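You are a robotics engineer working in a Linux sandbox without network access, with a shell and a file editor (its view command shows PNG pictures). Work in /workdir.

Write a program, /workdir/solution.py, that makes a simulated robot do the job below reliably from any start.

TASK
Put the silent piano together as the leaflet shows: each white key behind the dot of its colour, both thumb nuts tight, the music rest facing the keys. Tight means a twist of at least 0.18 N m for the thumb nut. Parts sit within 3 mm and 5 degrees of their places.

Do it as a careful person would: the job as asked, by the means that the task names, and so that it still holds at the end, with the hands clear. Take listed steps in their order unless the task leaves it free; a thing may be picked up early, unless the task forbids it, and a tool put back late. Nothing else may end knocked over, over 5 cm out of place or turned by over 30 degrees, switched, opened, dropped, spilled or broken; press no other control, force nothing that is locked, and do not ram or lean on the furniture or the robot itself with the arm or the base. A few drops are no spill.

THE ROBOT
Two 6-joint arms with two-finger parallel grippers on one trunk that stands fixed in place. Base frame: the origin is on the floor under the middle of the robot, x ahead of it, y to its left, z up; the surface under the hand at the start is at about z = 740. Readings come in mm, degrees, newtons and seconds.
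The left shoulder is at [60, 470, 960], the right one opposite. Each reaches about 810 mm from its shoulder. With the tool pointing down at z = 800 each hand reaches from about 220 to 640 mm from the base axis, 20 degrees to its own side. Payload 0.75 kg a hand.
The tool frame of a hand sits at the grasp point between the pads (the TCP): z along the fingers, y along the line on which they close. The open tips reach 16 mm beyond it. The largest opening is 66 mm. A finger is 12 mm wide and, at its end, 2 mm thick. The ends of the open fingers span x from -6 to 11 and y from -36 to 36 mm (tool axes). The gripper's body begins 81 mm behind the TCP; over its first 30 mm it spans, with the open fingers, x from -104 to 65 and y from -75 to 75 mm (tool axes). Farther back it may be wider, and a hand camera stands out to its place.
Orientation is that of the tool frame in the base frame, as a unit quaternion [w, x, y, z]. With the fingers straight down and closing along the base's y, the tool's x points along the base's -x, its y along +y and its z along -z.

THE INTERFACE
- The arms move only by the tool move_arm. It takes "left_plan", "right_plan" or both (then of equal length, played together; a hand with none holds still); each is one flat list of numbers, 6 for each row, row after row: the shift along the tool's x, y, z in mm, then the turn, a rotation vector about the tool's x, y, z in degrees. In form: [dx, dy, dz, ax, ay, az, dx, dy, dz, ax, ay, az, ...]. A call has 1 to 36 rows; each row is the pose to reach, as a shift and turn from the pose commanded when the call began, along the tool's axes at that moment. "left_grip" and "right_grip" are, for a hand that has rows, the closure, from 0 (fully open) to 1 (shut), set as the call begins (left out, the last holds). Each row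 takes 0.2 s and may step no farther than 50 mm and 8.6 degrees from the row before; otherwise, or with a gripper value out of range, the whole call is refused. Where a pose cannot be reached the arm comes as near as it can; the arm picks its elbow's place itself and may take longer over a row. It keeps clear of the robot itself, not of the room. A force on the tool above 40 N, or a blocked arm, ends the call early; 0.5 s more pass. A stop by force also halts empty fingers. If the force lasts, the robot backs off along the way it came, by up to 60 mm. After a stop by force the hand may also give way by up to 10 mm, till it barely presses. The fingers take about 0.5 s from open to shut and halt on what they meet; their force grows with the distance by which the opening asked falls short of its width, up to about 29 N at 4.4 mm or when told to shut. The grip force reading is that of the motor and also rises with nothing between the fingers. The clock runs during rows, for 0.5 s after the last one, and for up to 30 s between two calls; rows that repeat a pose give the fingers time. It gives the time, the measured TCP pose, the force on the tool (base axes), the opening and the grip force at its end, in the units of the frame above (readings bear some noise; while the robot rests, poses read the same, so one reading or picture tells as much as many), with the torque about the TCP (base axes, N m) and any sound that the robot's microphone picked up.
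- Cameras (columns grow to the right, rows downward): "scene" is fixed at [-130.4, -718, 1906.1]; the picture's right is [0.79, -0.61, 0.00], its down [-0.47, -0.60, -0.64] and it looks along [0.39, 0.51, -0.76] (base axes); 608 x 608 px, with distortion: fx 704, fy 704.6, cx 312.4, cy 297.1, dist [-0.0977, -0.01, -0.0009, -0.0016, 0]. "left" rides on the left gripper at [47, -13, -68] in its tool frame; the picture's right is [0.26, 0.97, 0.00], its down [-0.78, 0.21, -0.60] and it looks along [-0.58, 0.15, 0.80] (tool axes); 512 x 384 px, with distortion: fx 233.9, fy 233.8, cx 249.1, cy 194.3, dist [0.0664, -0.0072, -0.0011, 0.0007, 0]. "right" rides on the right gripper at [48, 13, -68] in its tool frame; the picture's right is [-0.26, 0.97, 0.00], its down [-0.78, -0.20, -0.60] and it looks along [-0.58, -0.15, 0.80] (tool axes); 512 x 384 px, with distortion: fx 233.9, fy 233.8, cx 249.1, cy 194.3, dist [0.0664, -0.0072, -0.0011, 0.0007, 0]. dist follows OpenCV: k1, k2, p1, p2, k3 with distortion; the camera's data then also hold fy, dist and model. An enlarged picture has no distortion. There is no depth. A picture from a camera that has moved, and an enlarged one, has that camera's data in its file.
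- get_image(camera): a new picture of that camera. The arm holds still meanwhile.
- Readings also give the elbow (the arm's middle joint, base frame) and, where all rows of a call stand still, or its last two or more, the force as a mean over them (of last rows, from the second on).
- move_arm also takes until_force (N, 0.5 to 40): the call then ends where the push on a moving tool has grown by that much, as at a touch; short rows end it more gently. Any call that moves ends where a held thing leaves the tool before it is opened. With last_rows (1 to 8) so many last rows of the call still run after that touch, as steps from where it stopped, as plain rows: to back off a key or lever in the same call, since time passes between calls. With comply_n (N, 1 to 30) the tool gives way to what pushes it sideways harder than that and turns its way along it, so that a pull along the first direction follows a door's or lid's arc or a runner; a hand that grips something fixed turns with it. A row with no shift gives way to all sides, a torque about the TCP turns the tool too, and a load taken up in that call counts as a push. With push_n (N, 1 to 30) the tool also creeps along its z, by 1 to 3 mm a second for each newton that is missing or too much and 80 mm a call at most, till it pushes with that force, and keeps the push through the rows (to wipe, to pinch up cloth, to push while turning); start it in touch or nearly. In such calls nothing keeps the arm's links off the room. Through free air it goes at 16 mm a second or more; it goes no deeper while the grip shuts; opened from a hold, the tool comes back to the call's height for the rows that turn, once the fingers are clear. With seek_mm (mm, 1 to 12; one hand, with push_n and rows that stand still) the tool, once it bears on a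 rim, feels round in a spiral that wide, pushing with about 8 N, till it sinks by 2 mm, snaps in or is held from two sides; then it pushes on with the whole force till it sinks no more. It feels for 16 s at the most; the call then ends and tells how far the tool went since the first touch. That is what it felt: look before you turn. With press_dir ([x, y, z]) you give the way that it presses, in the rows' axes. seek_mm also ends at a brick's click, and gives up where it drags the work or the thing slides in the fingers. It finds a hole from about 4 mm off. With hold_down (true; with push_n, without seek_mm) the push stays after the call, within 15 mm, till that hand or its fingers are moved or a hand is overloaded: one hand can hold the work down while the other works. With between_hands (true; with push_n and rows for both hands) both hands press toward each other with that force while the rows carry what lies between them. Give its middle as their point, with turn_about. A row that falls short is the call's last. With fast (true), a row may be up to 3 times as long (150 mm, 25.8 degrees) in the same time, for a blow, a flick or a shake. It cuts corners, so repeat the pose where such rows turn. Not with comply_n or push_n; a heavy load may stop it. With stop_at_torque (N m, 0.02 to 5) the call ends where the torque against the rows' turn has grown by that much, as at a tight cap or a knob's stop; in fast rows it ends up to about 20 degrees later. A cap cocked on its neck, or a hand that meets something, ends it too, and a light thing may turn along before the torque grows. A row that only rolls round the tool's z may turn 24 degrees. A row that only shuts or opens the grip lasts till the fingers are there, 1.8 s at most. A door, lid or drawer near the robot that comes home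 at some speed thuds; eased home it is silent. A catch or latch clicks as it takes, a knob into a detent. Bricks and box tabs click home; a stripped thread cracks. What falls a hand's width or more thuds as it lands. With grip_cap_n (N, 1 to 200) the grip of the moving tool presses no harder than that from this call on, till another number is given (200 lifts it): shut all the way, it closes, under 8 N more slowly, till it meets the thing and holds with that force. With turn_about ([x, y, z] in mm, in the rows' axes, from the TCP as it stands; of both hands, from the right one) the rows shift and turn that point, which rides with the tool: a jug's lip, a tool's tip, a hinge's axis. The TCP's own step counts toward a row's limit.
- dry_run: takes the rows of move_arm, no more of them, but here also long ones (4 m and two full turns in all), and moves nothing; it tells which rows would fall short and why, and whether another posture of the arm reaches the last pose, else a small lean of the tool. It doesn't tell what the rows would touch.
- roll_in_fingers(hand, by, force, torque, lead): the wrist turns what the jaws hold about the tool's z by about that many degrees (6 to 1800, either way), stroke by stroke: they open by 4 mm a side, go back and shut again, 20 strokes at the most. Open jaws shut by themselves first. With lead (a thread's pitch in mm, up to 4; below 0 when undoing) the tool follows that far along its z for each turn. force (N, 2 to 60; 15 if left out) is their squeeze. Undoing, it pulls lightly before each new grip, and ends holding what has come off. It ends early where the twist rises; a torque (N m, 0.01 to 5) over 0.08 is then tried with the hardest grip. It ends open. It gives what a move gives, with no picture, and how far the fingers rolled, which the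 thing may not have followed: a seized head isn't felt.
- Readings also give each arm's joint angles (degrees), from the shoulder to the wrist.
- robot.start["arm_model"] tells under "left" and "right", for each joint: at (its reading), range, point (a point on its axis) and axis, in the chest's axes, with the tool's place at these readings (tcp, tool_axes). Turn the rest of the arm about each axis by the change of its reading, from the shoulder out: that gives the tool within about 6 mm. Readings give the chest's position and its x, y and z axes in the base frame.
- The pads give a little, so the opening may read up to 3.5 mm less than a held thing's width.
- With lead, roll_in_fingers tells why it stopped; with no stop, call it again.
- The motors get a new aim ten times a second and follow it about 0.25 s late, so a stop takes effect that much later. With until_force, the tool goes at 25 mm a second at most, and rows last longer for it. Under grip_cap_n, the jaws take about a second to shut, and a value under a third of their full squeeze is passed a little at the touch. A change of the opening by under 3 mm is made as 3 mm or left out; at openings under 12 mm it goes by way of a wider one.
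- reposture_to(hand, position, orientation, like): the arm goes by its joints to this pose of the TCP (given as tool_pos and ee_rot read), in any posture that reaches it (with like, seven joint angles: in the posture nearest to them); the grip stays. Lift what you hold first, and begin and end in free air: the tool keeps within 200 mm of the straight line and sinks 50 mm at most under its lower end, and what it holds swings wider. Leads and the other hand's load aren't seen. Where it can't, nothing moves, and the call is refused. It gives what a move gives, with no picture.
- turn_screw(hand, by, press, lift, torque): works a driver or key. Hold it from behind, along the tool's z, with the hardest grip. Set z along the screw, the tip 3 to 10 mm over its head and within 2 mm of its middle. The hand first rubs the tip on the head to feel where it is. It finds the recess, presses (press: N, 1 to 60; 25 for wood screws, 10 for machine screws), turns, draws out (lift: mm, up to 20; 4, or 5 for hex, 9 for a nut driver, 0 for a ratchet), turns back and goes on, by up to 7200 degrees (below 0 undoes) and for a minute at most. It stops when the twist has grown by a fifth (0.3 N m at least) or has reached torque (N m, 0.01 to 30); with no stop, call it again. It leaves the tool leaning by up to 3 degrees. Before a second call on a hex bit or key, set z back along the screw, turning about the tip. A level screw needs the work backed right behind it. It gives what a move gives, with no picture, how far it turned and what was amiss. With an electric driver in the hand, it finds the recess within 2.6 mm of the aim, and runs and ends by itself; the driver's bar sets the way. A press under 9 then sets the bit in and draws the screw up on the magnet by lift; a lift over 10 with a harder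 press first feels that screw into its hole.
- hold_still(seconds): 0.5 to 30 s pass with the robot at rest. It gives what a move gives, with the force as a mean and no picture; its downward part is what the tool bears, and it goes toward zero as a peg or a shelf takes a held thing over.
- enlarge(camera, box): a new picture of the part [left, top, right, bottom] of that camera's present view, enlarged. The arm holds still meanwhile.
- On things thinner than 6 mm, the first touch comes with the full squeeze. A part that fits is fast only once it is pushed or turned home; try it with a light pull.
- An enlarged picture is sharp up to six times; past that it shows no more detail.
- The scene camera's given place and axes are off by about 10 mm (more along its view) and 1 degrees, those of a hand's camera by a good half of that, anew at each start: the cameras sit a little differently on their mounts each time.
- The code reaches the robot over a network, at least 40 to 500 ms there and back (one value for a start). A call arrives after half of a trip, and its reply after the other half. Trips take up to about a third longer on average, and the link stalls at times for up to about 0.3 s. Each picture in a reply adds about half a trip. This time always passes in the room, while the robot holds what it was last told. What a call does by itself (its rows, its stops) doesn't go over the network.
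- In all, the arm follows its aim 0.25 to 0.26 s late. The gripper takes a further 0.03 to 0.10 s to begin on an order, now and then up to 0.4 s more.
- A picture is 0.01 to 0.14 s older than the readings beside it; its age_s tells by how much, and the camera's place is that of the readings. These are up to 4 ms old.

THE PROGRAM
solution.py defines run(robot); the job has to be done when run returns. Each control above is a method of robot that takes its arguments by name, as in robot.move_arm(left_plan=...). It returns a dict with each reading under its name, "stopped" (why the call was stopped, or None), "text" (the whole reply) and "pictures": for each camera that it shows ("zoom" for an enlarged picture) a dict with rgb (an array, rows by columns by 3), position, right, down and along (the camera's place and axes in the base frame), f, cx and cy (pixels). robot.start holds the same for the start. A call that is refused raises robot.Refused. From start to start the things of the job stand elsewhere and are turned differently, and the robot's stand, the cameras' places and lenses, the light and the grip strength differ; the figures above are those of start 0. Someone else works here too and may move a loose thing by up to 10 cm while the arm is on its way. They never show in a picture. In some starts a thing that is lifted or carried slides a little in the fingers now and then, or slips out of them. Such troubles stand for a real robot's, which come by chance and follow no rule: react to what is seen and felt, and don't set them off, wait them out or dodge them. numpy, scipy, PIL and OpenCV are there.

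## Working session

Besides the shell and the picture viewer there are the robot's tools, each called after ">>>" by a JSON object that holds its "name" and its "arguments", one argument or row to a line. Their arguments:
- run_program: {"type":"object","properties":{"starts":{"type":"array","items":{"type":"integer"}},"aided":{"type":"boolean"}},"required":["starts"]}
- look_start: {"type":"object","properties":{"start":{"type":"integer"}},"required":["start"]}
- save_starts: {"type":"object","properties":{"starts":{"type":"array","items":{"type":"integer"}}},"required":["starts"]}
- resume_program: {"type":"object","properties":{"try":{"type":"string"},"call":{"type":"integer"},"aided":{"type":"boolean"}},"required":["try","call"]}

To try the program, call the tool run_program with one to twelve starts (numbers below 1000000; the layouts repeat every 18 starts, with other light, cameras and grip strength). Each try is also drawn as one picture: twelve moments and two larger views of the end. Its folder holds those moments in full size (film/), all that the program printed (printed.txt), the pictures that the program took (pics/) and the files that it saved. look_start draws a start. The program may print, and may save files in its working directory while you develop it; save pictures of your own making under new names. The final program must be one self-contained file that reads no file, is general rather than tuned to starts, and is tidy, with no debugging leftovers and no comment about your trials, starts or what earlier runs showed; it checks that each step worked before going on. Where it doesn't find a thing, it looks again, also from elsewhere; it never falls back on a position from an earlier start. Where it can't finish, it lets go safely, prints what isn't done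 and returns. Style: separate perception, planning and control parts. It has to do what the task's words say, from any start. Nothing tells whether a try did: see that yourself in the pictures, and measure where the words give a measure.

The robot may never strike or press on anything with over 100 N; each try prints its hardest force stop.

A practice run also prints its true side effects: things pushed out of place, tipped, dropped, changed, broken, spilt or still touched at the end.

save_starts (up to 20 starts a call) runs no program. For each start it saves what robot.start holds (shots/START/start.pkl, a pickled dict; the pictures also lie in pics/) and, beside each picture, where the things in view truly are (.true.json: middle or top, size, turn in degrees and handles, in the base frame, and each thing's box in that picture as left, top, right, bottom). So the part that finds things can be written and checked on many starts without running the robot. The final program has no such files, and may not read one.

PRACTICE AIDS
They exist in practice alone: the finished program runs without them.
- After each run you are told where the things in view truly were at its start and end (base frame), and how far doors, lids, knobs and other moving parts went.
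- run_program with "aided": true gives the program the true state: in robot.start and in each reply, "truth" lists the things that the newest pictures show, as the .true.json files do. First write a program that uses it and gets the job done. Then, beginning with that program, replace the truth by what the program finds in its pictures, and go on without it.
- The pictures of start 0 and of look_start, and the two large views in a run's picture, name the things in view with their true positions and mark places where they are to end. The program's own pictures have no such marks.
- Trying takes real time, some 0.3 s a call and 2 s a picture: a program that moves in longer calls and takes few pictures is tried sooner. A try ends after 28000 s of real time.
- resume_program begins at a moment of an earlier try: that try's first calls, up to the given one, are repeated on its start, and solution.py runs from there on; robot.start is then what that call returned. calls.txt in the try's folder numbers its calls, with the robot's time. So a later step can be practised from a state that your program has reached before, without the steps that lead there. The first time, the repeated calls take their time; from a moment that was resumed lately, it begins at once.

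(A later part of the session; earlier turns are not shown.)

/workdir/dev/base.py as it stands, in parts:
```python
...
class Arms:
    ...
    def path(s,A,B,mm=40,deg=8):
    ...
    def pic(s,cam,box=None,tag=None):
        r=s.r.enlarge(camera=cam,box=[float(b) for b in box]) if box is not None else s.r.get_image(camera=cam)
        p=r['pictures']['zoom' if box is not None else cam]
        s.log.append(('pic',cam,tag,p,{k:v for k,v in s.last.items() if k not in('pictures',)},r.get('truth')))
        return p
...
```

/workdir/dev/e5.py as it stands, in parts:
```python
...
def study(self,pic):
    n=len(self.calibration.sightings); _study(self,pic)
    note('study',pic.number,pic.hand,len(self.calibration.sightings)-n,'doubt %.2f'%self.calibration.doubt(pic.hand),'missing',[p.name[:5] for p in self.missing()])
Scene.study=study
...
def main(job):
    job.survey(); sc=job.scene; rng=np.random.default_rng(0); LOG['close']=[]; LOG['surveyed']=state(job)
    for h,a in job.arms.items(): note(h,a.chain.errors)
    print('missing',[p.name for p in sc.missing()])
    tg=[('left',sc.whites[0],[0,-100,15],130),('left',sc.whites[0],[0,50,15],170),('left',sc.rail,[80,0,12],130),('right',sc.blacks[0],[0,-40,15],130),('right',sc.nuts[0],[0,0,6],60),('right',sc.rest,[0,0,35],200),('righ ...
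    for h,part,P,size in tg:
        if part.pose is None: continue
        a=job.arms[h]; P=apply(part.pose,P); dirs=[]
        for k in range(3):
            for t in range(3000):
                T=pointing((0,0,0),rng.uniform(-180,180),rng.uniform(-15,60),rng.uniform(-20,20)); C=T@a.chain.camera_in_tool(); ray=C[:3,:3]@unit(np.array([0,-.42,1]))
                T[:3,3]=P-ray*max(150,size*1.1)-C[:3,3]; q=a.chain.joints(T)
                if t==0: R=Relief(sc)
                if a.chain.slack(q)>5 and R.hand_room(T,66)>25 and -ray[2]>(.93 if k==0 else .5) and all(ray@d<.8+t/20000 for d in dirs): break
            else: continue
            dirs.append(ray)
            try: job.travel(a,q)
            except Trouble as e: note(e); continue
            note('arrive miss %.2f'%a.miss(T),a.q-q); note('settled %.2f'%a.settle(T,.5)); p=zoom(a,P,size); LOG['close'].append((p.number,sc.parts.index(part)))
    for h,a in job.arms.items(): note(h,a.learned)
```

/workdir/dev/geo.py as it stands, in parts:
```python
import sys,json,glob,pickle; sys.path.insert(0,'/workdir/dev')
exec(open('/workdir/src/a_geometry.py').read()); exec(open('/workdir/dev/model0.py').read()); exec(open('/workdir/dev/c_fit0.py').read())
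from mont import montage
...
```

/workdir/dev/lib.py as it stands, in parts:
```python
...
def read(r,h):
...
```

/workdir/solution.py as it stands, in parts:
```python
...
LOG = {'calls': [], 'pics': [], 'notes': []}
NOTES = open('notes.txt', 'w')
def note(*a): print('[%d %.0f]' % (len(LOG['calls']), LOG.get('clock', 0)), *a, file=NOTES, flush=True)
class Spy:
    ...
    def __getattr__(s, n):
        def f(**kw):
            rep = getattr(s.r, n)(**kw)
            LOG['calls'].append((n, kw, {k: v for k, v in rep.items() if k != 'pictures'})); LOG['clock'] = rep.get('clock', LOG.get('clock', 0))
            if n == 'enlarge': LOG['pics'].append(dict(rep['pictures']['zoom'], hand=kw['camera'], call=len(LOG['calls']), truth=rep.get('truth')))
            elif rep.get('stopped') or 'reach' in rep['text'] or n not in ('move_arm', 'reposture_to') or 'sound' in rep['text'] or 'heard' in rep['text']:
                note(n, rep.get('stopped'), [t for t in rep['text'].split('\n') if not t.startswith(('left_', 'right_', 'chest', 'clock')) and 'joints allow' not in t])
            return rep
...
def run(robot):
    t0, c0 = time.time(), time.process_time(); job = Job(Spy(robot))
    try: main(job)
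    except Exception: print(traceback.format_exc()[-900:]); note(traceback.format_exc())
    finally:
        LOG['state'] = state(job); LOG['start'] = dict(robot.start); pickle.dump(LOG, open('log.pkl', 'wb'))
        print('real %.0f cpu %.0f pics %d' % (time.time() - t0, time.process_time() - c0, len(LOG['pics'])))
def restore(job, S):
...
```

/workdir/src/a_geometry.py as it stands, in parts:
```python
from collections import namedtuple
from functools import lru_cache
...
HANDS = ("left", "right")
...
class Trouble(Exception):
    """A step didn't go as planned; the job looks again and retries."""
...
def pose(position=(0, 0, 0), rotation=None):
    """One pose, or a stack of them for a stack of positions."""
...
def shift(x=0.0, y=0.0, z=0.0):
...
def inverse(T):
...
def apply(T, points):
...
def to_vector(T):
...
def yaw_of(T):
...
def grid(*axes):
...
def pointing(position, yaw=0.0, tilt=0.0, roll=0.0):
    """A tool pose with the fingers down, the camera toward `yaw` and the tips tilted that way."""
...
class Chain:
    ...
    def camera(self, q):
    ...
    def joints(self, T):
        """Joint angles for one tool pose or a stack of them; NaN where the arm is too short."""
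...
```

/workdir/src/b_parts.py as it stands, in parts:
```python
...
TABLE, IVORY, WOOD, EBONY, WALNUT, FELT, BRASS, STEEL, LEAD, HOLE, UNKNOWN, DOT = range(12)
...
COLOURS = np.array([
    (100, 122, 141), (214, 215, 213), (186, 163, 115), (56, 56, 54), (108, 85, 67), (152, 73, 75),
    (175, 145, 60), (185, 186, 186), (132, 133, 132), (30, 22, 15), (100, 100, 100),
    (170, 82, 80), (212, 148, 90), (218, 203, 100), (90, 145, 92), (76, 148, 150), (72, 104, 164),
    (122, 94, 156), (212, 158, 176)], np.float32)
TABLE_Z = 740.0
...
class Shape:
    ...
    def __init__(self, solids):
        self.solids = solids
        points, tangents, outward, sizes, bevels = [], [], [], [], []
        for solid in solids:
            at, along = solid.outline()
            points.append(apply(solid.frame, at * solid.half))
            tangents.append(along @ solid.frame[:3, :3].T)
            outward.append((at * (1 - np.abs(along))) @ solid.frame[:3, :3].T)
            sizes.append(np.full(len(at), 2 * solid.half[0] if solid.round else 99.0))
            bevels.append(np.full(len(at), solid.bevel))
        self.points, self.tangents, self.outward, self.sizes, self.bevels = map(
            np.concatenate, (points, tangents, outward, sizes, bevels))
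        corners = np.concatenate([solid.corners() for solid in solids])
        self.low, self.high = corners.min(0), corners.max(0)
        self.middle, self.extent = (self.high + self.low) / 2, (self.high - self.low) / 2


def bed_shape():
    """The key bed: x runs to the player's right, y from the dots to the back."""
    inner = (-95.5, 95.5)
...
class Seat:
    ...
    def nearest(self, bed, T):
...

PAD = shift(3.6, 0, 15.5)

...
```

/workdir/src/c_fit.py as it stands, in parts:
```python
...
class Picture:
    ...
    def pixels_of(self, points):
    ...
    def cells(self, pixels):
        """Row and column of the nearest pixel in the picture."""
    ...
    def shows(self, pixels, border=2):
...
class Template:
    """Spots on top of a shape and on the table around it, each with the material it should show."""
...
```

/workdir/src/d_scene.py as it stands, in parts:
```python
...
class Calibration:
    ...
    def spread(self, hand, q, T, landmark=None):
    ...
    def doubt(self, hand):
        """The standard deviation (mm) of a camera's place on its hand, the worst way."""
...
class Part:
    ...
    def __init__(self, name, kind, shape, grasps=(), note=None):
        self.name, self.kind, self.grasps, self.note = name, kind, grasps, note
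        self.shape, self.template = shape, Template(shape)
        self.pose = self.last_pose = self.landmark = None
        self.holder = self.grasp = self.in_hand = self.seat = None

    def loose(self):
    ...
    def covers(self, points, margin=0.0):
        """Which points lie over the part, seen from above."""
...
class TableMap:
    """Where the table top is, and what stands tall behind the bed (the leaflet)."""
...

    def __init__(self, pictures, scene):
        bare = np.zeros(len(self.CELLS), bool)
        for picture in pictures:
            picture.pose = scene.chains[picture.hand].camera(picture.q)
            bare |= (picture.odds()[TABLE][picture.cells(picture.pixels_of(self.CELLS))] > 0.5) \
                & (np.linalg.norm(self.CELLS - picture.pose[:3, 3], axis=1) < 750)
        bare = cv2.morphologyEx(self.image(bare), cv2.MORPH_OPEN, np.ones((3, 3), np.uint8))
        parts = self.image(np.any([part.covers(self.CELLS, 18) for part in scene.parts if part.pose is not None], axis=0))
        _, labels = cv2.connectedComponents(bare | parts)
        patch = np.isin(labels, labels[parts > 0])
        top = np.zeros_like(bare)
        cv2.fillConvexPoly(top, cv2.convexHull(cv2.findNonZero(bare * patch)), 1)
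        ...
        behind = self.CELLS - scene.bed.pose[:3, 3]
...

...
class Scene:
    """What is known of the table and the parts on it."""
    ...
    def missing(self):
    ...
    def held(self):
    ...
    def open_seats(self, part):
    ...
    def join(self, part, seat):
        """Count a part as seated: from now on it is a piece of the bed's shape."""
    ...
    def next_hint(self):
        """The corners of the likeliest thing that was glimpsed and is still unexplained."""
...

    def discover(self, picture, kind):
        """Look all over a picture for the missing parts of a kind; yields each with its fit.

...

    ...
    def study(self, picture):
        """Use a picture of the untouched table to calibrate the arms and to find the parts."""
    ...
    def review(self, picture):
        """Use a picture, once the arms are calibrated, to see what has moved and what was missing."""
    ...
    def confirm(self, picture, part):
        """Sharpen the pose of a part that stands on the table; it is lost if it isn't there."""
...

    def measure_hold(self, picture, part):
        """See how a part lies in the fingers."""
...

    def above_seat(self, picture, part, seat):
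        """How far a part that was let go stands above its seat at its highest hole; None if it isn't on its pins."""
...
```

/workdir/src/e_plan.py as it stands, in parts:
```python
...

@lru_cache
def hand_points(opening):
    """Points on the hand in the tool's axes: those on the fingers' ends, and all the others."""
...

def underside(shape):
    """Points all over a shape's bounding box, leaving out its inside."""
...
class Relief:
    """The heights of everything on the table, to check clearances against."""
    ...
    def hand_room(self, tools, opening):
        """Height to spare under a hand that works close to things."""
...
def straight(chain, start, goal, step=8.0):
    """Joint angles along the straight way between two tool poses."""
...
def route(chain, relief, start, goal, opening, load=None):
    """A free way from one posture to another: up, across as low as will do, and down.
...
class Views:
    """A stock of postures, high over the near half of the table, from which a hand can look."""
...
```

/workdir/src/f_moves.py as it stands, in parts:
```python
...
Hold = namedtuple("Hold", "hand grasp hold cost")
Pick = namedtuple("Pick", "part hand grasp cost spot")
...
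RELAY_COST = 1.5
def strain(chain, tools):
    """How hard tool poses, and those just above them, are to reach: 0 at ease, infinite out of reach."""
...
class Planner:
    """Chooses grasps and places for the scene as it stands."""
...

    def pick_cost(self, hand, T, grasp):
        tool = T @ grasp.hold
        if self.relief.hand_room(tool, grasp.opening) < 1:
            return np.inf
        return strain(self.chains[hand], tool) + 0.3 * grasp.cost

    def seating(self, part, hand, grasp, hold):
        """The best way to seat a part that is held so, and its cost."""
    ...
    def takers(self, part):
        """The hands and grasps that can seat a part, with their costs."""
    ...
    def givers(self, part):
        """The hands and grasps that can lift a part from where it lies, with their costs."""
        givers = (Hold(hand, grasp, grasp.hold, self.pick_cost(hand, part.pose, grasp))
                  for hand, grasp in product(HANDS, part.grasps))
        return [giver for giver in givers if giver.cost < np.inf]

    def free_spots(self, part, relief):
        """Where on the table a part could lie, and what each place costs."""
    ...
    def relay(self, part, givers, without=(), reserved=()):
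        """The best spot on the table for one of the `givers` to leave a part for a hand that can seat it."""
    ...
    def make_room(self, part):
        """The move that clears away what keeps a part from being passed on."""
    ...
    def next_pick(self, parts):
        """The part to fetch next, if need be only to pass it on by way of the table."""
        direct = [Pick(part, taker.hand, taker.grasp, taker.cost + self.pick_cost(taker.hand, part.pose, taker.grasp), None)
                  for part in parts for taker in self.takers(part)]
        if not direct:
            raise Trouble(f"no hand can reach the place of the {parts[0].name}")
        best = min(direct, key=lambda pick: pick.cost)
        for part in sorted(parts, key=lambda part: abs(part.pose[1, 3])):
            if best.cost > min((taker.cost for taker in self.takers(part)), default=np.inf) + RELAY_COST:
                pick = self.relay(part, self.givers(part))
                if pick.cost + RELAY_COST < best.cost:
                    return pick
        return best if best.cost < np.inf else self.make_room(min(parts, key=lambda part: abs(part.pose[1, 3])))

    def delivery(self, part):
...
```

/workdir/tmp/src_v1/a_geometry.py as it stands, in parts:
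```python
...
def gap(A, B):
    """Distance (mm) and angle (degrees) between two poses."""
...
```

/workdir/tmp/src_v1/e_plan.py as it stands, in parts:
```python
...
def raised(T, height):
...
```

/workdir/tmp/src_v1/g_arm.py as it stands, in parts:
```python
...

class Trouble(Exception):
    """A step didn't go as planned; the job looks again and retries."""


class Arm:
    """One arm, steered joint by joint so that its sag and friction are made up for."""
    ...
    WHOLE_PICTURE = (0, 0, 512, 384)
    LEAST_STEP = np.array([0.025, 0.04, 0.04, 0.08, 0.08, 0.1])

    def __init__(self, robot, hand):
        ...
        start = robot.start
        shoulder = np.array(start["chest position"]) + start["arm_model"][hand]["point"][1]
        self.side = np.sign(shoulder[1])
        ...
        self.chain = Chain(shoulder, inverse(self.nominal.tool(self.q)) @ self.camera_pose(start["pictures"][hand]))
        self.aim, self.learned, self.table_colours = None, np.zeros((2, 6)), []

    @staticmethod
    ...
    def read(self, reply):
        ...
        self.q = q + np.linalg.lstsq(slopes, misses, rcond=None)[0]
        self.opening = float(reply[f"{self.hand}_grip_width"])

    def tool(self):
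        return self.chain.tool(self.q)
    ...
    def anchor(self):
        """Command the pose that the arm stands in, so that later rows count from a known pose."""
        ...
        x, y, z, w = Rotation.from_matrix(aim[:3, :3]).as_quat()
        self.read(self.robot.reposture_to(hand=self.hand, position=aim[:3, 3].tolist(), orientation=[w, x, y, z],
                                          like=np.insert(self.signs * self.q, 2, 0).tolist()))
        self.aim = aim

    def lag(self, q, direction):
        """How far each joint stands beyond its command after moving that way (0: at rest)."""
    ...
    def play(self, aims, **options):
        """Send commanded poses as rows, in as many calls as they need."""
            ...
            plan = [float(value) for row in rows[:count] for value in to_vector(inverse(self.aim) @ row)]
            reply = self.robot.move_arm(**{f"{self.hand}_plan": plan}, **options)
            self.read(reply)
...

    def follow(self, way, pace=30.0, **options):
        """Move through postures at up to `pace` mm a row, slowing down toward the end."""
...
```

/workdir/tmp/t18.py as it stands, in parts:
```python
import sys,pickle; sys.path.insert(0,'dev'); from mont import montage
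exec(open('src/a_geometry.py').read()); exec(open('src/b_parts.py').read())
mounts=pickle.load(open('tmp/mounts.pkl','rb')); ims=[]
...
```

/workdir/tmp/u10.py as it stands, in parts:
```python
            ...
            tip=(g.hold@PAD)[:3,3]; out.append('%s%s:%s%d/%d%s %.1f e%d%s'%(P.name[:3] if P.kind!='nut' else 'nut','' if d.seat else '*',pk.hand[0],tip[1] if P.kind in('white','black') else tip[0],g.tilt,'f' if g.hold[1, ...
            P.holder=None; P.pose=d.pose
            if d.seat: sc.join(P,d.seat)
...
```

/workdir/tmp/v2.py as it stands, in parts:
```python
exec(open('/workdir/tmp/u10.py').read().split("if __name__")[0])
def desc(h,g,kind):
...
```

```bash
cd /workdir; python3 - <<'E'
s=open('src/f_moves.py').read()
s=s.replace("""    def pick_cost(self, hand, T, grasp):
        tool = T @ grasp.hold
        if self.relief.hand_room(tool, grasp.opening) < 1:
            return np.inf
        return strain(self.chains[hand], tool) + 0.3 * grasp.cost

""","")
s=s.replace("""        givers = (Hold(hand, grasp, grasp.hold, self.pick_cost(hand, part.pose, grasp))
                  for hand, grasp in product(HANDS, part.grasps))
        return [giver for giver in givers if giver.cost < np.inf]
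""","""        relief = Relief(self.scene, without=[part])
        grasps = [grasp for grasp in part.grasps if relief.hand_room(part.pose @ grasp.hold, grasp.opening) > 1]
        givers = (Hold(hand, grasp, grasp.hold, strain(self.chains[hand], part.pose @ grasp.hold) + 0.3 * grasp.cost
                       + part.failures[hand, grasp]) for hand, grasp in product(HANDS, grasps))
        return [giver for giver in givers if giver.cost < np.inf]
""")
s=s.replace("""        direct = [Pick(part, taker.hand, taker.grasp, taker.cost + self.pick_cost(taker.hand, part.pose, taker.grasp), None)
                  for part in parts for taker in self.takers(part)]
        if not direct:
            raise Trouble(f"no hand can reach the place of the {parts[0].name}")
        best = min(direct, key=lambda pick: pick.cost)
        for part in sorted(parts, key=lambda part: abs(part.pose[1, 3])):
            if best.cost > min((taker.cost for taker in self.takers(part)), default=np.inf) + RELAY_COST:
                pick = self.relay(part, self.givers(part))
                if pick.cost + RELAY_COST < best.cost:
                    return pick
        return best if best.cost < np.inf else self.make_room(min(parts, key=lambda part: abs(part.pose[1, 3])))
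""","""        parts = sorted(parts, key=lambda part: abs(part.pose[1, 3]))
        best = min(map(self.direct, parts), key=lambda pick: pick.cost)
        for part in parts:
            toll = RELAY_COST * (1 + part.relays)
            if best.cost > min((taker.cost for taker in self.takers(part)), default=np.inf) + toll:
                pick = self.relay(part, self.givers(part))
                if pick.cost + toll < best.cost:
                    return pick
        return best if best.cost < np.inf else self.make_room(parts[0])
""")
s=s.replace("""    def free_spots(self""","""    def direct(self, part):
        \"\"\"The best way to take a part straight to its seat.\"\"\"
        seating = {(taker.hand, taker.grasp): taker.cost for taker in self.takers(part)}
        picks = [Pick(part, hand, grasp, cost + seating.get((hand, grasp), np.inf), None)
                 for hand, grasp, _, cost in self.givers(part)]
        return min(picks, key=lambda pick: pick.cost, default=Pick(part, None, None, np.inf, None))

    def free_spots(self""")
open('src/f_moves.py','w').write(s)
s=open('src/d_scene.py').read()
s=s.replace("""        self.name, self.kind, self.grasps, self.note = name, kind, grasps, note
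        self.shape, self.template = shape, Template(shape)
""","""        self.name, self.kind, self.note, self.shape, self.template = name, kind, note, shape, Template(shape)
        self.grasps = [grasp for grasp in grasps if not shape.contains(apply(grasp.hold, hand_points(grasp.opening)[1]), 4).any()]
        self.failures, self.relays = Counter(), 0
""")
open('src/d_scene.py','w').write(s)
s=open('src/a_geometry.py').read().replace("import namedtuple","import Counter, namedtuple"); open('src/a_geometry.py','w').write(s)
s=open('src/e_plan.py').read()
i,j=s.index('@lru_cache'),s.index('def underside'); hp=s[i:j]; s=s[:i]+s[j:]; open('src/e_plan.py','w').write(s)
s=open('src/b_parts.py').read()
s=s.replace("PAD = shift(3.6",hp+"PAD = shift(3.6")
s=s.replace("""(self.high + self.low) / 2, (self.high - self.low) / 2
""","""(self.high + self.low) / 2, (self.high - self.low) / 2

    def contains(self, points, margin):
        return np.any([(np.abs(apply(solid.from_part, points)) < solid.half + margin).all(-1) for solid in self.solids], axis=0)
""")
open('src/b_parts.py','w').write(s)
s=open('tmp/u10.py').read().replace("P.holder=None; P.pose=d.pose","P.holder=None; P.pose=d.pose; P.relays+=d.seat is None"); open('tmp/u10.py','w').write(s)
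E
python3 - <<'E'
exec(open('/workdir/dev/lib.py').read())
sc=Scene({}); print([(p.name[:3],len(p.grasps)) for p in sc.parts])
E
(python3 tmp/u10.py 2 4 5 8 11 > tmp/o1.txt &  python3 tmp/u10.py 17 13 14 15 16 > tmp/o2.txt; wait); cat tmp/o1.txt tmp/o2.txt | sed -E 's/ e[0-9]+//g' | cut -c1-600
```

```text
[('key', 0), ('red', 120), ('ora', 120), ('yel', 120), ('gre', 120), ('tea', 120), ('blu', 120), ('pur', 120), ('pin', 120), ('bla', 111), ('bla', 111), ('bla', 111), ('bla', 111), ('bla', 111), ('key', 82), ('thu', 84), ('thu', 84), ('mus', 68)]
2 [487.  10.] 15s 22 ora:l-20/22 0.1 | blu:r-20/22 0.1 | yel:l-20/22 0.3 | tea:l-36/22 0.4 | red:l-20/0f 1.2 | gre:r-36/30 1.3 | pur:l-68/38 2.6 | pin:l-100/35 4.9 NOROUTE | bla:r-24/12 0.3 | bla:r-40/12 0.8 | bla*:r-24/12 0.6 | bla:r-24/30 0.5 | bla*:r-24/22f 1.6 | bla:r-72/38 1.7 NOROUTE | nut*:r-1/0 2.2 | bla*:r-56/12f 3.5 | bla:l-72/38 2.3 | key:l82/12 0.3 | nut:r0/-8 2.3 | nut*:r0/0 7.7 | nut:l-2/-32 8.1 | mus:r0/52 1.2
4 [ 512. -149.] 12s 22 blu:r-20/12 0.3 | gre:r-20/12 0.5 | ora:r-36/38 1.4 | pin*:l-20/22 0.8 | pin:r-36/22 0.6 | yel*:l-20/22 0.5 | yel:r-20/22 0.2 | pur*:l-20/22 0.6 | pur:r-20/22 0.2 | red*:l-20/12 0.7 | red:r-20/22 0.2 | tea*:l-20/0 1.0 | tea:r-20/22 0.2 | bla:r-24/12 0.4 | bla:r-24/12f 0.8 | bla:r-40/12f 1.0 | bla:r-24/0f 1.1 | bla:r-23/22 0.1 | key:r82/30 0.6 | nut:r3/0 0.0 | nut:r0/-26 6.2 | mus:r0/30 0.4
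5 [495. -91.] 14s 23 gre:r-20/22 0.2 | blu:r-20/22 0.2 | red:l-36/22 0.8 | yel:l-68/38 1.9 | ora*:l-20/22 1.1 | ora:l-36/38 1.0 | pin*:l-20/22 1.0 | pin:r-20/38 0.9 | pur*:l-20/22 1.2 | pur:r-36/30 0.8 | tea*:l-20/-25f 1.9 | tea:r-36/30 0.8 | bla:r-23/22 0.2 | bla:r-23/22 0.8 | bla:r-24/12f 1.0 | bla:r-24/0f 1.1 | bla:r-56/12 1.9 | key*:l-68/12 1.0 | key:r68/12 0.3 | nut:r0/0 0.0 | nut*:r3/0 6.5 | nut:l-2/-26 6.9 | mus:r0/30 0.4
8 [462. -92.] 14s 22 red:l-20/22 0.3 | blu:r-20/12 0.3 | gre:r-20/12 0.3 | yel:l-68/30 1.7 | ora*:l-52/0 1.0 | ora:r-20/22 0.1 | pin*:l-20/22 0.6 | pin:r-20/22 0.1 | pur*:l-20/22 0.7 | pur:r-20/22 0.1 | tea*:l-20/22 0.9 | tea:r-20/22 0.1 | bla:r-24/12 0.3 | bla:r-24/12f 0.7 | bla:r-24/12f 0.8 | bla:r-24/0f 1.1 | bla:r-23/22 1.4 | key:r82/30 0.6 | nut:r3/0 0.0 | nut*:r3/0 4.3 | nut:l-1/-20 4.7 | mus:r0/15 0.1
11 [361. -64.] 15s 21 yel:l-20/12 0.3 | red:l-20/12 0.5 | gre:r-20/12f 0.8 NOROUTE | blu:r-68/0 1.3 | ora*:l54/12f 0.9 | ora:l-20/22 0.1 | pin*:l-20/22 2.0 | pin:r-68/30 2.1 | pur*:l-20/12 1.6 | pur:r-36/30 0.7 | tea*:l-20/22f 0.8 | tea:l-36/30 0.6 | bla:r-24/12 0.3 | bla:r-24/12 0.5 | bla:r-24/22f 0.6 | bla:r-24/22f 0.6 | bla:r-24/0 0.6 | key:l68/12 0.2 | nut:r0/0 0.0 | nut:r3/-14 3.5 | mus:r0/15 0.0
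17 [534. -53.] 14s 24 blu:r-20/22 0.1 | gre:r-36/22 0.3 | ora:l-36/38 0.9 | red:l-36/22 1.2 | yel:l-68/38 1.8 | pin*:l-36/12 2.2 | pin:r-36/-25f 1.9 | pur*:l-20/0 2.0 | pur:r-68/22 1.0 | tea*:l-20/0 2.5 | tea:r-36/-25f 1.9 | bla:r-24/12 0.2 | bla:r-23/22 0.7 | bla*:r-24/12f 0.4 | bla:r-23/22 0.1 | bla*:r-24/22f 0.9 | bla:r-40/30 0.7 | bla*:r-24/22f 1.4 | bla:r-56/38 1.3 | key:r-82/38 1.0 | nut:r3/-8 2.4 | nut*:r3/0 5.5 | nut:l-1/-26 6.4 | mus:r28/52 1.7
13 [450. -96.] 12s 20 blu:r-20/22 0.2 | gre:r-20/12 0.3 | red:l-20/22 0.4 | ora:l-36/30 0.8 | yel:l-68/38 2.1 | pin*:l-20/22 1.5 | pin:r-36/30 0.8 | pur*:l-20/22 1.1 | pur:r-36/30 0.8 | tea*:l-20/22 1.8 | tea:r-36/30 0.8 | bla:r-24/12 0.3 | bla:r-24/12 0.4 | bla:r-24/12 0.4 | bla:r-24/12f 0.7 | bla:r-24/12 0.2 | key:l-82/30 0.5 | nut:r0/0 0.0 | nut:r0/-20 5.2 | mus:r0/15 0.0
14 [ 425. -101.] 12s 20 blu:r-20/12 0.3 | gre:r-20/12 0.3 | red:l-20/22 0.3 | ora:l-36/30 0.7 | yel:l-68/38 2.3 | pin*:l-20/22 0.7 | pin:r-36/22 0.4 | pur*:l-20/12 0.9 | pur:r-36/30 0.6 | tea*:l-20/22 1.1 | tea:r-36/22 0.4 | bla:r-24/22f 0.6 | bla:r-24/22f 0.6 | bla:r-24/12f 0.7 | bla:r-40/12f 1.0 | bla:r-56/12 1.0 | key:l82/22 0.3 | nut:r1/0 0.0 | nut:r0/-14 3.7 | mus:r0/15 0.0
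15 [457. -91.] 13s 21 blu:r-20/12 0.3 | gre:r-20/12 0.3 | red:l-20/22 0.7 | ora:l-52/22 0.7 | yel:l-52/38 1.4 | pin*:l-20/22 1.8 | pin:r-52/38 1.3 | pur*:l-20/12 1.4 | pur:r-52/38 1.3 | tea*:l-20/0 1.7 | tea:r-68/30 1.2 | bla:r-24/12 0.3 | bla:r-24/12f 0.7 | bla:r-24/12f 0.8 | bla:r-24/0f 1.1 | bla:r-24/12 0.3 | key:l-82/38 0.8 | nut:r3/0 0.0 | nut*:r3/0 4.3 | nut:l-1/-20 4.6 | mus:r0/15 0.0
16 [ 512. -153.] 12s 22 blu:r-20/12 0.3 | gre:r-20/12 0.3 | ora:r-68/38 1.8 | pin*:l-36/12 1.2 | pin:r-20/22 0.1 | yel*:l-20/22 1.4 | yel:r-36/38 0.8 | pur*:l-20/22 1.6 | pur:r-36/30 1.0 | red*:l-20/22 1.0 | red:r-36/38 0.8 | tea*:l-36/22 1.4 | tea:r-36/22 0.4 | bla:r-24/12f 0.8 | bla:r-40/12f 1.0 | bla:r-24/0f 1.1 | bla:r-24/30 1.4 | bla:r-24/12 0.2 | key:r82/12 0.2 | nut:r3/0 0.0 | nut:r0/-26 6.0 | mus:r0/30 0.4
```

```bash
cd /workdir; python3 - <<'E'
s=open('src/g_arm.py').read()
s=s.replace('''class Trouble(Exception):
    """A step didn't go as planned; the job looks again and retries."""


''','')
s=s.replace("""    LEAST_STEP = np.array([0.025, 0.04, 0.04, 0.08, 0.08, 0.1])
""","""    LEAST_STEP = np.array([0.05, 0.06, 0.08, 0.15, 0.15, 0.15])
    RUN_UP = np.array([0.6, 0.0, 0.0, 0.8, 0.0, 1.0])
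""")
s=s.replace("""        self.aim, self.learned, self.table_colours = None, np.zeros((2, 6)), []
""","""        self.aim, self.wanted, self.since, self.direction = None, self.q, self.q, np.zeros(6)
        self.learned, self.table_colours = np.zeros((2, 6)), []
""")
s=s.replace("""        self.opening = float(reply[f"{self.hand}_grip_width"])
""","""        self.opening = float(reply[f"{self.hand}_grip_width"])
        self.moment = np.array(reply[f"{self.hand}_moment"], float)
""")
s=s.replace("""        self.aim = aim

    def lag""","""        self.aim, self.wanted, self.since, self.direction = aim, self.q, self.q, np.zeros(6)

    def lag""")
i=s.index('    def follow(self')
s=s[:i]+'''    def aims(self, postures):
        """What to command so that the joints pass through these postures."""
        aims = []
        for q in postures:
            moved = np.abs(q - self.since) > self.LEAST_STEP
            self.direction = np.where(moved, np.sign(q - self.since), self.direction)
            self.since, self.wanted = np.where(moved, q, self.since), q
            aims.append(self.nominal.tool(q - self.lag(q, self.direction)))
        return aims

    def paced(self, way, pace):
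        """Postures along a way at up to `pace` mm a row, closer together toward its end."""
        if np.isnan(way).any():
            raise Trouble(f"the {self.hand} arm can't reach that far")
        tools = [self.nominal.tool(q) for q in way]
        lengths = [max(distance, 4.5 * angle * pace / 30, 1e-6) for distance, angle in map(gap, tools, tools[1:])]
        marks = np.r_[0, np.cumsum(lengths)]
        stations, stride = [marks[-1]], min(pace, 2.0)
        while stations[0] > 1.3 * stride:
            stations.insert(0, stations[0] - stride)
            stride = min(pace, 2.2 * stride)
        return np.stack([np.interp(stations, marks, angles) for angles in way.T], axis=1)

    def follow(self, way, pace=30.0, **options):
        if self.aim is None:
            self.anchor()
        self.play(self.aims(self.paced(np.vstack([self.wanted, way]), pace)), **options)

    def slide(self, T, pace=12.0, **options):
        """Move the tool straight to a pose."""
        self.follow(straight(self.chain, self.chain.tool(self.q if self.aim is None else self.wanted), T), pace, **options)

    def rise(self, height, pace=12.0, **options):
        self.slide(raised(self.chain.tool(self.q if self.aim is None else self.wanted), height), pace, **options)

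    def ease(self, T, height=12.0):
        """Come down to a pose with every joint sliding one way, which makes its friction repeatable."""
        if self.aim is None:
            self.anchor()
        top, goal, below = (self.chain.joints(raised(T, z)) for z in (height, 0, -height))
        onward = np.where(below >= goal, 1, -1)
        start = top - onward * np.maximum(self.RUN_UP - onward * (goal - top), 0) * (self.RUN_UP > 0)
        postures = np.vstack([self.paced(np.stack([self.wanted, start]), 12.0), self.paced(np.stack([start, goal]), 3.5)])
        self.play(self.aims(postures))
        miss = np.clip(self.q - goal, -0.6, 0.6)
        self.learned = np.clip(self.learned + 0.7 * miss * np.array([self.direction > 0, self.direction < 0]), -0.9, 0.9)

    def closure(self, opening):
        return {f"{self.hand}_grip": float(np.clip(1 - opening / self.WIDEST, 0, 1))}

    def grip(self, opening, **options):
        if self.aim is None:
            self.anchor()
        self.play([self.aim], **self.closure(opening), **options)
'''
open('src/g_arm.py','w').write(s)
E
cat > src/h_job.py <<'E'


# ======================================================================
# Control: moving about and looking over the table
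# ======================================================================

class Rig:
    """Both arms and the scene they work in."""

    CELLS = grid(np.arange(220.0, 821, 30), np.arange(-720.0, 721, 30), [TABLE_Z])

    def __init__(self, robot):
        self.arms = {hand: Arm(robot, hand) for hand in HANDS}
        self.scene = Scene({hand: arm.chain for hand, arm in self.arms.items()})
        self.views = {hand: Views(arm.chain, arm.side) for hand, arm in self.arms.items()}
        self.lenses, self.survey_pictures = {}, []

    def travel(self, arm, goal, opening=None):
        """Go to a posture by a free way, with the other arm out of the way."""
        for other in self.arms.values():
            if other is not arm:
                self.park(other)
        self.go(arm, goal, opening)

    def go(self, arm, goal, opening=None):
        load = self.scene.held()
        load = load if load and load.holder == arm.hand else None
        way = route(arm.chain, Relief(self.scene), arm.q, goal, max(arm.opening, opening or 0), load)
        if way is None:
            raise Trouble(f"no free way for the {arm.hand} arm")
        arm.follow(way, 22.0 if load else 36.0, **(arm.closure(opening) if opening else {}))

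    def park(self, arm):
        place = np.array([300.0, arm.side * 470.0, 960.0])
        if np.linalg.norm(arm.tool()[:3, 3] - place) > 60:
            goal = arm.chain.joints(pointing(place, 180))
            self.go(arm, np.r_[goal[:5], np.clip(arm.q[5], -150, 150)])

    def look_from(self, arm, posture):
        self.travel(arm, posture, Arm.WIDEST)
        picture = self.lenses[arm.hand] = arm.picture()
        if self.scene.table is None:
            self.survey_pictures.append(picture)
            self.scene.study(picture)
        else:
            self.scene.review(picture)
        return picture

    def survey(self):
        """Calibrate both arms on the bed, then look around until every part is found."""
        scene = self.scene
        for arm in self.arms.values():
            arm.grip(Arm.WIDEST)
            self.lenses[arm.hand] = arm.picture()
        interest = np.exp(-((self.CELLS[:, 0] - 450) / 220) ** 2 - (self.CELLS[:, 1] / 200) ** 2)
        for arm in self.arms.values():
            views = self.views[arm.hand]
            used = np.zeros(len(views.postures), bool)
            for _ in range(12):
                sightings = sum(picture.hand == arm.hand and landmark == scene.bed.landmark
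                                for picture, landmark, *_ in scene.calibration.sightings)
                if scene.bed.pose is None:
                    sight = views.sight(self.lenses[arm.hand], self.CELLS, 520)
                    best = (sight @ interest).argmax()
                    interest[sight[best]] *= 0.5
                elif sightings < 2 or scene.calibration.doubt(arm.hand) > 0.6:
                    best = self.telling_view(arm, used, sightings)
                else:
                    break
                used[best] = True
                self.look_from(arm, views.postures[best])
        if scene.bed.pose is None:
            raise Trouble("the key bed is not to be seen")
        self.search(least=4)
        scene.table = TableMap(self.survey_pictures, scene)

    def telling_view(self, arm, used, sightings):
        """The view of the bed that would tell the most about an arm's errors."""
        scene, views, bed = self.scene, self.views[arm.hand], self.scene.bed
        shown = views.sight(self.lenses[arm.hand], apply(bed.pose, bed.template.points), 460).mean(1) * ~used
        choices = np.nonzero(shown >= min(0.55, 0.9 * shown.max()) if sightings else shown == shown.max())[0]
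        noise = 2 * scene.calibration.MODEL_ERROR
        gains = [np.linalg.slogdet(noise + scene.calibration.spread(arm.hand, q, bed.pose, bed.landmark))[1]
                 for q in views.postures[choices]]
        return choices[np.argmax(gains + 2 * shown[choices] - views.travel(arm.q)[choices] / 300)]

    def search(self, least=0, most=16):
        """Look at the table from new places, the likeliest first, until no part is missing."""
        scene, unseen = self.scene, np.ones(len(self.CELLS))
        used = {hand: np.zeros(len(views.postures), bool) for hand, views in self.views.items()}
        for count in range(most):
            if count >= least and not scene.missing():
                return
            points = scene.next_hint()
            if points is None:
                points, interest = self.CELLS, unseen * scene.likelihood(self.CELLS)
            else:
                interest = np.ones(len(points))
            worth = {hand: views.worth(self.lenses[hand], points, interest, self.arms[hand].q) * ~used[hand]
                     for hand, views in self.views.items()}
            hand = max(HANDS, key=lambda hand: worth[hand].max())
            best = worth[hand].argmax()
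            used[hand][best] = True
            picture = self.look_from(self.arms[hand], self.views[hand].postures[best])
            unseen *= scene.still_open(picture, self.CELLS)
E
cat > src/i_job.py <<'E'


# ======================================================================
# Control: handling the parts
# ======================================================================

class Job(Rig):
    """Fits the parts one after the other, checking each move by sight."""

    CAPTURE = {"white": 0.6, "black": 0.6, "rail": 0.9, "nut": 0.6, "rest": 0.8}

    def fetch(self, pick):
        """Take a part from the table and see how it lies in the fingers."""
        scene, part, grasp, arm = self.scene, pick.part, pick.grasp, self.arms[pick.hand]
        planned = part.pose
        part.failures[pick.hand, grasp] += 1
        self.travel(arm, arm.chain.joints(raised(planned @ grasp.hold, HOVER)), grasp.opening)
        scene.confirm(arm.picture(), part)
        if gap(planned, part.pose)[0] > 6:
            raise Trouble(f"the {part.name} has moved")
        tool = part.pose @ grasp.hold
        arm.ease(tool, 25.0)
        if gap(arm.tool(), tool)[0] > 2.0:
            arm.ease(tool, 14.0)
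        if gap(arm.tool(), tool)[0] > 4.0:
            raise Trouble(f"the fingers didn't get down beside the {part.name}")
        arm.grip(0.0)
        if not -4.5 < arm.opening - grasp.width < 2.5:
            arm.grip(grasp.opening)
            raise Trouble(f"the fingers didn't close on the {part.name}")
        part.holder, part.grasp, part.last_pose = arm.hand, grasp, part.pose
        part.in_hand = inverse(arm.tool()) @ part.pose
        part.in_hand[1, 3] -= (part.in_hand @ grasp.hold)[1, 3]
        arm.rise(16.0)
        scene.measure_hold(arm.picture(), part)
        part.failures[pick.hand, grasp] -= 1

    def let_go(self, arm, part):
        part.pose, part.holder = arm.tool() @ part.in_hand, None
        arm.grip(part.grasp.release)
        arm.rise(HOVER)

    def set_down(self, part, spot):
        arm = self.arms[part.holder]
        self.travel(arm, arm.chain.joints(raised(spot, 14.0) @ inverse(part.in_hand)))
        arm.slide(raised(spot, -1.0) @ inverse(part.in_hand), 4.0)
        self.let_go(arm, part)
        part.relays += 1
        self.scene.confirm(arm.picture(), part)

    def sight_on_bed(self, arm, part):
        picture = arm.picture()
        self.scene.measure_hold(picture, part)
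        self.scene.confirm(picture, self.scene.bed)

    def align(self, arm, part, seat):
        """Bring a part's holes just above their pins."""
        bed, tolerance = self.scene.bed, self.CAPTURE[part.kind]

        def miss():
            offsets = seat.offsets(bed.pose, arm.tool() @ part.in_hand)
            return max(np.linalg.norm(offsets[:, :2], axis=1).max(), np.abs(offsets[:, 2] - seat.depth - 3).max() / 3)

        for attempt in range(3):
            for _ in range(4):
                goal = seat.nearest(bed.pose, arm.tool() @ part.in_hand)
                arm.ease(raised(goal, seat.depth + 3) @ inverse(part.in_hand), 20.0 if part.kind == "black" else 12.0)
                if miss() < tolerance:
                    break
            self.sight_on_bed(arm, part)
            if miss() < tolerance * (1.2 + 0.3 * attempt):
                return
        raise Trouble(f"the {part.name} doesn't come over its pins")

    def insert(self, part, delivery):
        """Lower the held part over its pins and leave it there."""
        scene, seat, arm = self.scene, delivery.seat, self.arms[part.holder]
        self.travel(arm, arm.chain.joints(raised(delivery.pose, seat.depth + 18) @ inverse(part.in_hand)))
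        self.sight_on_bed(arm, part)
        self.align(arm, part, seat)
        if part.kind == "nut":
            return self.screw(arm, part, seat)
        arm.rise(delivery.lift - seat.depth - 3, 3.5)
        self.sight_on_bed(arm, part)
        offsets = seat.offsets(scene.bed.pose, part.pose)
        if offsets[:, 2].max() > seat.depth - 4 or np.abs(offsets[:, :2]).max() > 2.0:
            arm.rise(seat.depth + 12)
            raise Trouble(f"the {part.name} didn't go over its pins")
        self.let_go(arm, part)
        height = scene.above_seat(arm.picture(), part, seat)
        if height is None or height > 2.0:
            raise Trouble(f"the {part.name} isn't down in its place")
        scene.join(part, seat)

    def step(self, parts):
        """One move toward seating one of the parts."""
        scene = self.scene
        if scene.held() is None:
            self.search()
            pick = Planner(scene).next_pick(parts)
            self.fetch(pick)
            if pick.spot is not None:
                return self.set_down(pick.part, pick.spot)
        delivery = Planner(scene).delivery(scene.held())
        if delivery.seat is None:
            self.set_down(scene.held(), delivery.pose)
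        else:
            self.insert(scene.held(), delivery)
E
python3 - <<'E'
s=open('/workdir/src/e_plan.py').read()
s+='''
    def worth(self, lens, points, interest, q):
        """How much of interest each posture would show, for the way there from `q`."""
        return (self.sight(lens, points, 480) + 0.4 * self.sight(lens, points, 340)) @ interest / (1 + self.travel(q) / 1500)
'''
open('/workdir/src/e_plan.py','w').write(s)
s=open('/workdir/src/d_scene.py').read()
s=s.replace('''    def discover(self''','''    def likelihood(self, points):
        """How likely a missing part is to lie at each point: near where it was, else around the bed."""
        centre = (self.bed.last_pose if self.bed.pose is None else self.bed.pose)[:3, 3]
        odds = np.exp(-(((points - centre) / (330, 650, np.inf)) ** 2).sum(1))
        for part in self.missing():
            if part.last_pose is not None:
                odds += 30 * np.exp(-(((points - apply(part.last_pose, part.shape.middle)) / (120, 120, np.inf)) ** 2).sum(1))
        return odds

    def still_open(self, picture, points):
        """How much doubt a picture leaves about what lies at each point."""
        pixels = picture.pixels_of(points)
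        shown = picture.shows(pixels, 12) & (np.linalg.norm(points - picture.pose[:3, 3], axis=1) < 500)
        busy = cv2.blur(np.float32(picture.odds()[IVORY:].max(0) > 0.3), (17, 17))[picture.cells(pixels)] > 0.15
        known = np.any([part.covers(points, 15) for part in self.parts if part.loose()] or [shown & False], axis=0)
        return np.where(shown, np.where(busy & ~known, 0.65, 0.2), 1.0)

    def discover(self''')
open('/workdir/src/d_scene.py','w').write(s)
E
cat > dev/trace.py <<'E'


# ---------------------------------------------------------------- development only
import pickle, time, traceback, os
np.set_printoptions(precision=2, suppress=True, linewidth=200)
LOG = {'calls': [], 'pics': [], 'notes': []}
NOTES = open('notes.txt', 'w')
def note(*a): print('[%d %.0f]' % (len(LOG['calls']), LOG.get('clock', 0)), *a, file=NOTES, flush=True)
class Spy:
    def __init__(s, r): s.r = r; s.start = r.start; s.Refused = r.Refused
    def __getattr__(s, n):
        def f(**kw):
            rep = getattr(s.r, n)(**kw)
            LOG['calls'].append((n, kw, {k: v for k, v in rep.items() if k != 'pictures'})); LOG['clock'] = rep.get('clock', LOG.get('clock', 0))
            if n == 'enlarge': LOG['pics'].append(dict(rep['pictures']['zoom'], hand=kw['camera'], call=len(LOG['calls']), truth=rep.get('truth')))
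            elif n != 'get_image':
                lines = [t for t in rep['text'].split('\n') if not t.startswith(('left_', 'right_', 'chest', 'clock')) and 'joints allow' not in t and t.strip()]
                if rep.get('stopped') or 'reach' in rep['text'] or n not in ('move_arm', 'reposture_to') or 'sound' in rep['text'] or 'heard' in rep['text']: note(n, rep.get('stopped'), lines)
            return rep
        return f
_picture = Arm.picture
def picture(self, *a, **k):
    p = _picture(self, *a, **k); p.number = len(LOG['pics']) - 1
    LOG['pics'][-1].update(q=p.q, opening=p.opening, gain=COLOURS[TABLE] / np.median(self.table_colours or [COLOURS[TABLE]], axis=0), parts=snapshot(JOB[0])); return p
Arm.picture = picture
JOB = []
def snapshot(job):
    sc = job.scene
    return [(p.name, p.pose, p.holder, p.in_hand, None if p.seat is None else sc.seats.index(p.seat), None if p.grasp is None else p.grasps.index(p.grasp)) for p in sc.parts]
def state(job):
    return dict(chains={h: (a.chain.shoulder, a.chain.mount, a.chain.errors.copy()) for h, a in job.arms.items()},
                parts=snapshot(job), learned={h: a.learned.copy() for h, a in job.arms.items()},
                colours={h: list(a.table_colours) for h, a in job.arms.items()}, table=None if job.scene.table is None else (job.scene.table.inland, job.scene.table.heights))
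def traced(cls, name, before=None, after=None):
    f = getattr(cls, name)
    def g(self, *a, **k):
        b = before(self, *a, **k) if before else None
        try: r = f(self, *a, **k)
        except Trouble as e:
            if not getattr(e, 'noted', 0): e.noted = 1; note('TROUBLE in', name, e)
            raise
        if after: after(self, b, r, *a, **k)
        return r
    setattr(cls, name, g)
def gdesc(part, g):
    tip = (g.hold @ PAD)[:3, 3]; return '%.0f,%.0f/%d yaw%.0f' % (tip[0], tip[1], g.tilt, yaw_of(g.hold))
traced(Job, 'fetch', lambda s, pk: note('FETCH', pk.part.name, pk.hand, gdesc(pk.part, pk.grasp), 'cost %.1f' % pk.cost, 'at', pk.part.pose[:2, 3], '' if pk.spot is None else 'relay to %s' % pk.spot[:2, 3]))
traced(Job, 'insert', lambda s, p, d: note('INSERT', p.name, d.seat.pose[:3, 3], 'lift %.1f' % d.lift, 'q', s.arms[p.holder].chain.joints(d.pose @ inverse(p.in_hand)).round()))
traced(Job, 'set_down', lambda s, p, T: note('SET DOWN', p.name, T[:2, 3]))
traced(Job, 'step')
traced(Rig, 'look_from', None, lambda s, b, r, arm, q: note('look', arm.hand, 'pic', r.number, 'doubt %.2f' % s.scene.calibration.doubt(arm.hand), 'missing', [p.name[:5] for p in s.scene.missing()] if len(s.scene.missing()) < 6 else len(s.scene.missing())))
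traced(Arm, 'ease', None, lambda s, b, r, T, *a: note('  ease', to_vector(pose(-T[:3, 3]) @ s.tool() @ pose(rotation=T[:3, :3].T)), 'dq', s.q - s.chain.joints(T), s.direction.astype(int)))
traced(Arm, 'grip', None, lambda s, b, r, o, **k: note('  grip', o, '->', s.opening))
FITS = []
traced(Scene, 'refit', None, lambda s, b, r, *a: FITS.append('-' if r is None else 'n%d s%.2f d%.2f' % (r.count, r.share, r.doubt())))
def fits(): t = ' '.join(FITS); FITS.clear(); return t
traced(Scene, 'confirm', lambda s, pic, p: p.pose, lambda s, b, r, pic, p: note('  confirm', p.name, 'pic', pic.number, to_vector(inverse(b) @ p.pose), fits()))
traced(Scene, 'measure_hold', lambda s, pic, p: p.in_hand, lambda s, b, r, pic, p: note('  hold pic', pic.number, to_vector(inverse(b) @ p.in_hand), fits()))
traced(Scene, 'above_seat', None, lambda s, b, r, pic, p, seat: note('  above_seat pic', pic.number, r, seat.offsets(s.bed.pose, p.pose).ravel(), fits()))
def _off(s, b, r, arm, p):
    seat = min(s.scene.open_seats(p), key=lambda seat: np.abs(seat.offsets(s.scene.bed.pose, p.pose)[:, :2]).max()); note('  offsets', seat.offsets(s.scene.bed.pose, p.pose).ravel())
traced(Job, 'sight_on_bed', None, _off)
def run(robot):
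    t0, c0 = time.time(), time.process_time(); spy = Spy(robot); job = Job(spy); job.robot = spy; JOB.append(job)
    try: main(job)
    except Exception: print(traceback.format_exc()[-700:]); note(traceback.format_exc())
    finally:
        LOG['state'] = state(job); LOG['start'] = dict(robot.start); pickle.dump(LOG, open('log.pkl', 'wb'))
        print('real %.0f cpu %.0f pics %d' % (time.time() - t0, time.process_time() - c0, len(LOG['pics'])))
def restore(job, S):
    sc = job.scene
    for h, a in job.arms.items():
        a.chain.shoulder, a.chain.mount, a.chain.errors = S['chains'][h][0], S['chains'][h][1], S['chains'][h][2].copy(); a.table_colours = list(S['colours'][h]); a.learned = S['learned'][h].copy()
    for p, (n, T, holder, in_hand, seat, grasp) in zip(sc.parts, S['parts']):
        p.pose, p.last_pose, p.holder, p.in_hand, p.grasp = T, T, holder, in_hand, None if grasp is None else p.grasps[grasp]
        if seat is not None: sc.join(p, sc.seats[seat])
    t = sc.table = TableMap.__new__(TableMap); t.inland, t.heights = S['table']
def surveyed(job):
    key = '/workdir/cache/%s.pkl' % '_'.join('%.1f' % v for v in job.robot.start['pictures']['scene']['position'])
    if os.path.exists(key):
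        restore(job, pickle.load(open(key, 'rb')))
        for a in job.arms.values(): a.grip(66.0); job.lenses[a.hand] = a.picture()
    else:
        job.survey(); LOG['surveyed'] = (key, state(job))
def zoom(arm,P,size):
    C=arm.chain.camera(arm.q); X=apply(inverse(C),P); u=X[:2]/X[2]*234+[249,194]; w=np.clip(size/X[2]*234/2,45,250)
    u=np.clip(u,[w,w*.75],[512-w,384-w*.75]); return arm.picture([u[0]-w,u[1]-w*.75,u[0]+w,u[1]+w*.75])
E
cat > dev/mkcache.py <<'E'
import pickle,sys,glob
for f in glob.glob('/workdir/runs/%s_*/log.pkl'%sys.argv[1]):
    L=pickle.load(open(f,'rb'))
    if 'surveyed' in L: pickle.dump(L['surveyed'][1],open(L['surveyed'][0],'wb')); print(f)
E
mkdir -p tmp/oldcache; mv cache/*.pkl tmp/oldcache/
cat > dev/e7.py <<'E'
def main(job):
    surveyed(job); sc = job.scene; bad = 0
    for kind, n in (('white', 2), ('black', 1)):
        for _ in range(n + 2):
            if sum(p.seat is not None for p in sc.parts if p.kind == kind) >= n: break
            try: job.step([p for p in sc.parts if p.kind == kind and p.seat is None and p.pose is not None])
            except Trouble as e:
                print(e); bad += 1
                if bad > 1: return
E
./build.sh e7
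```

```text
(no output)
```

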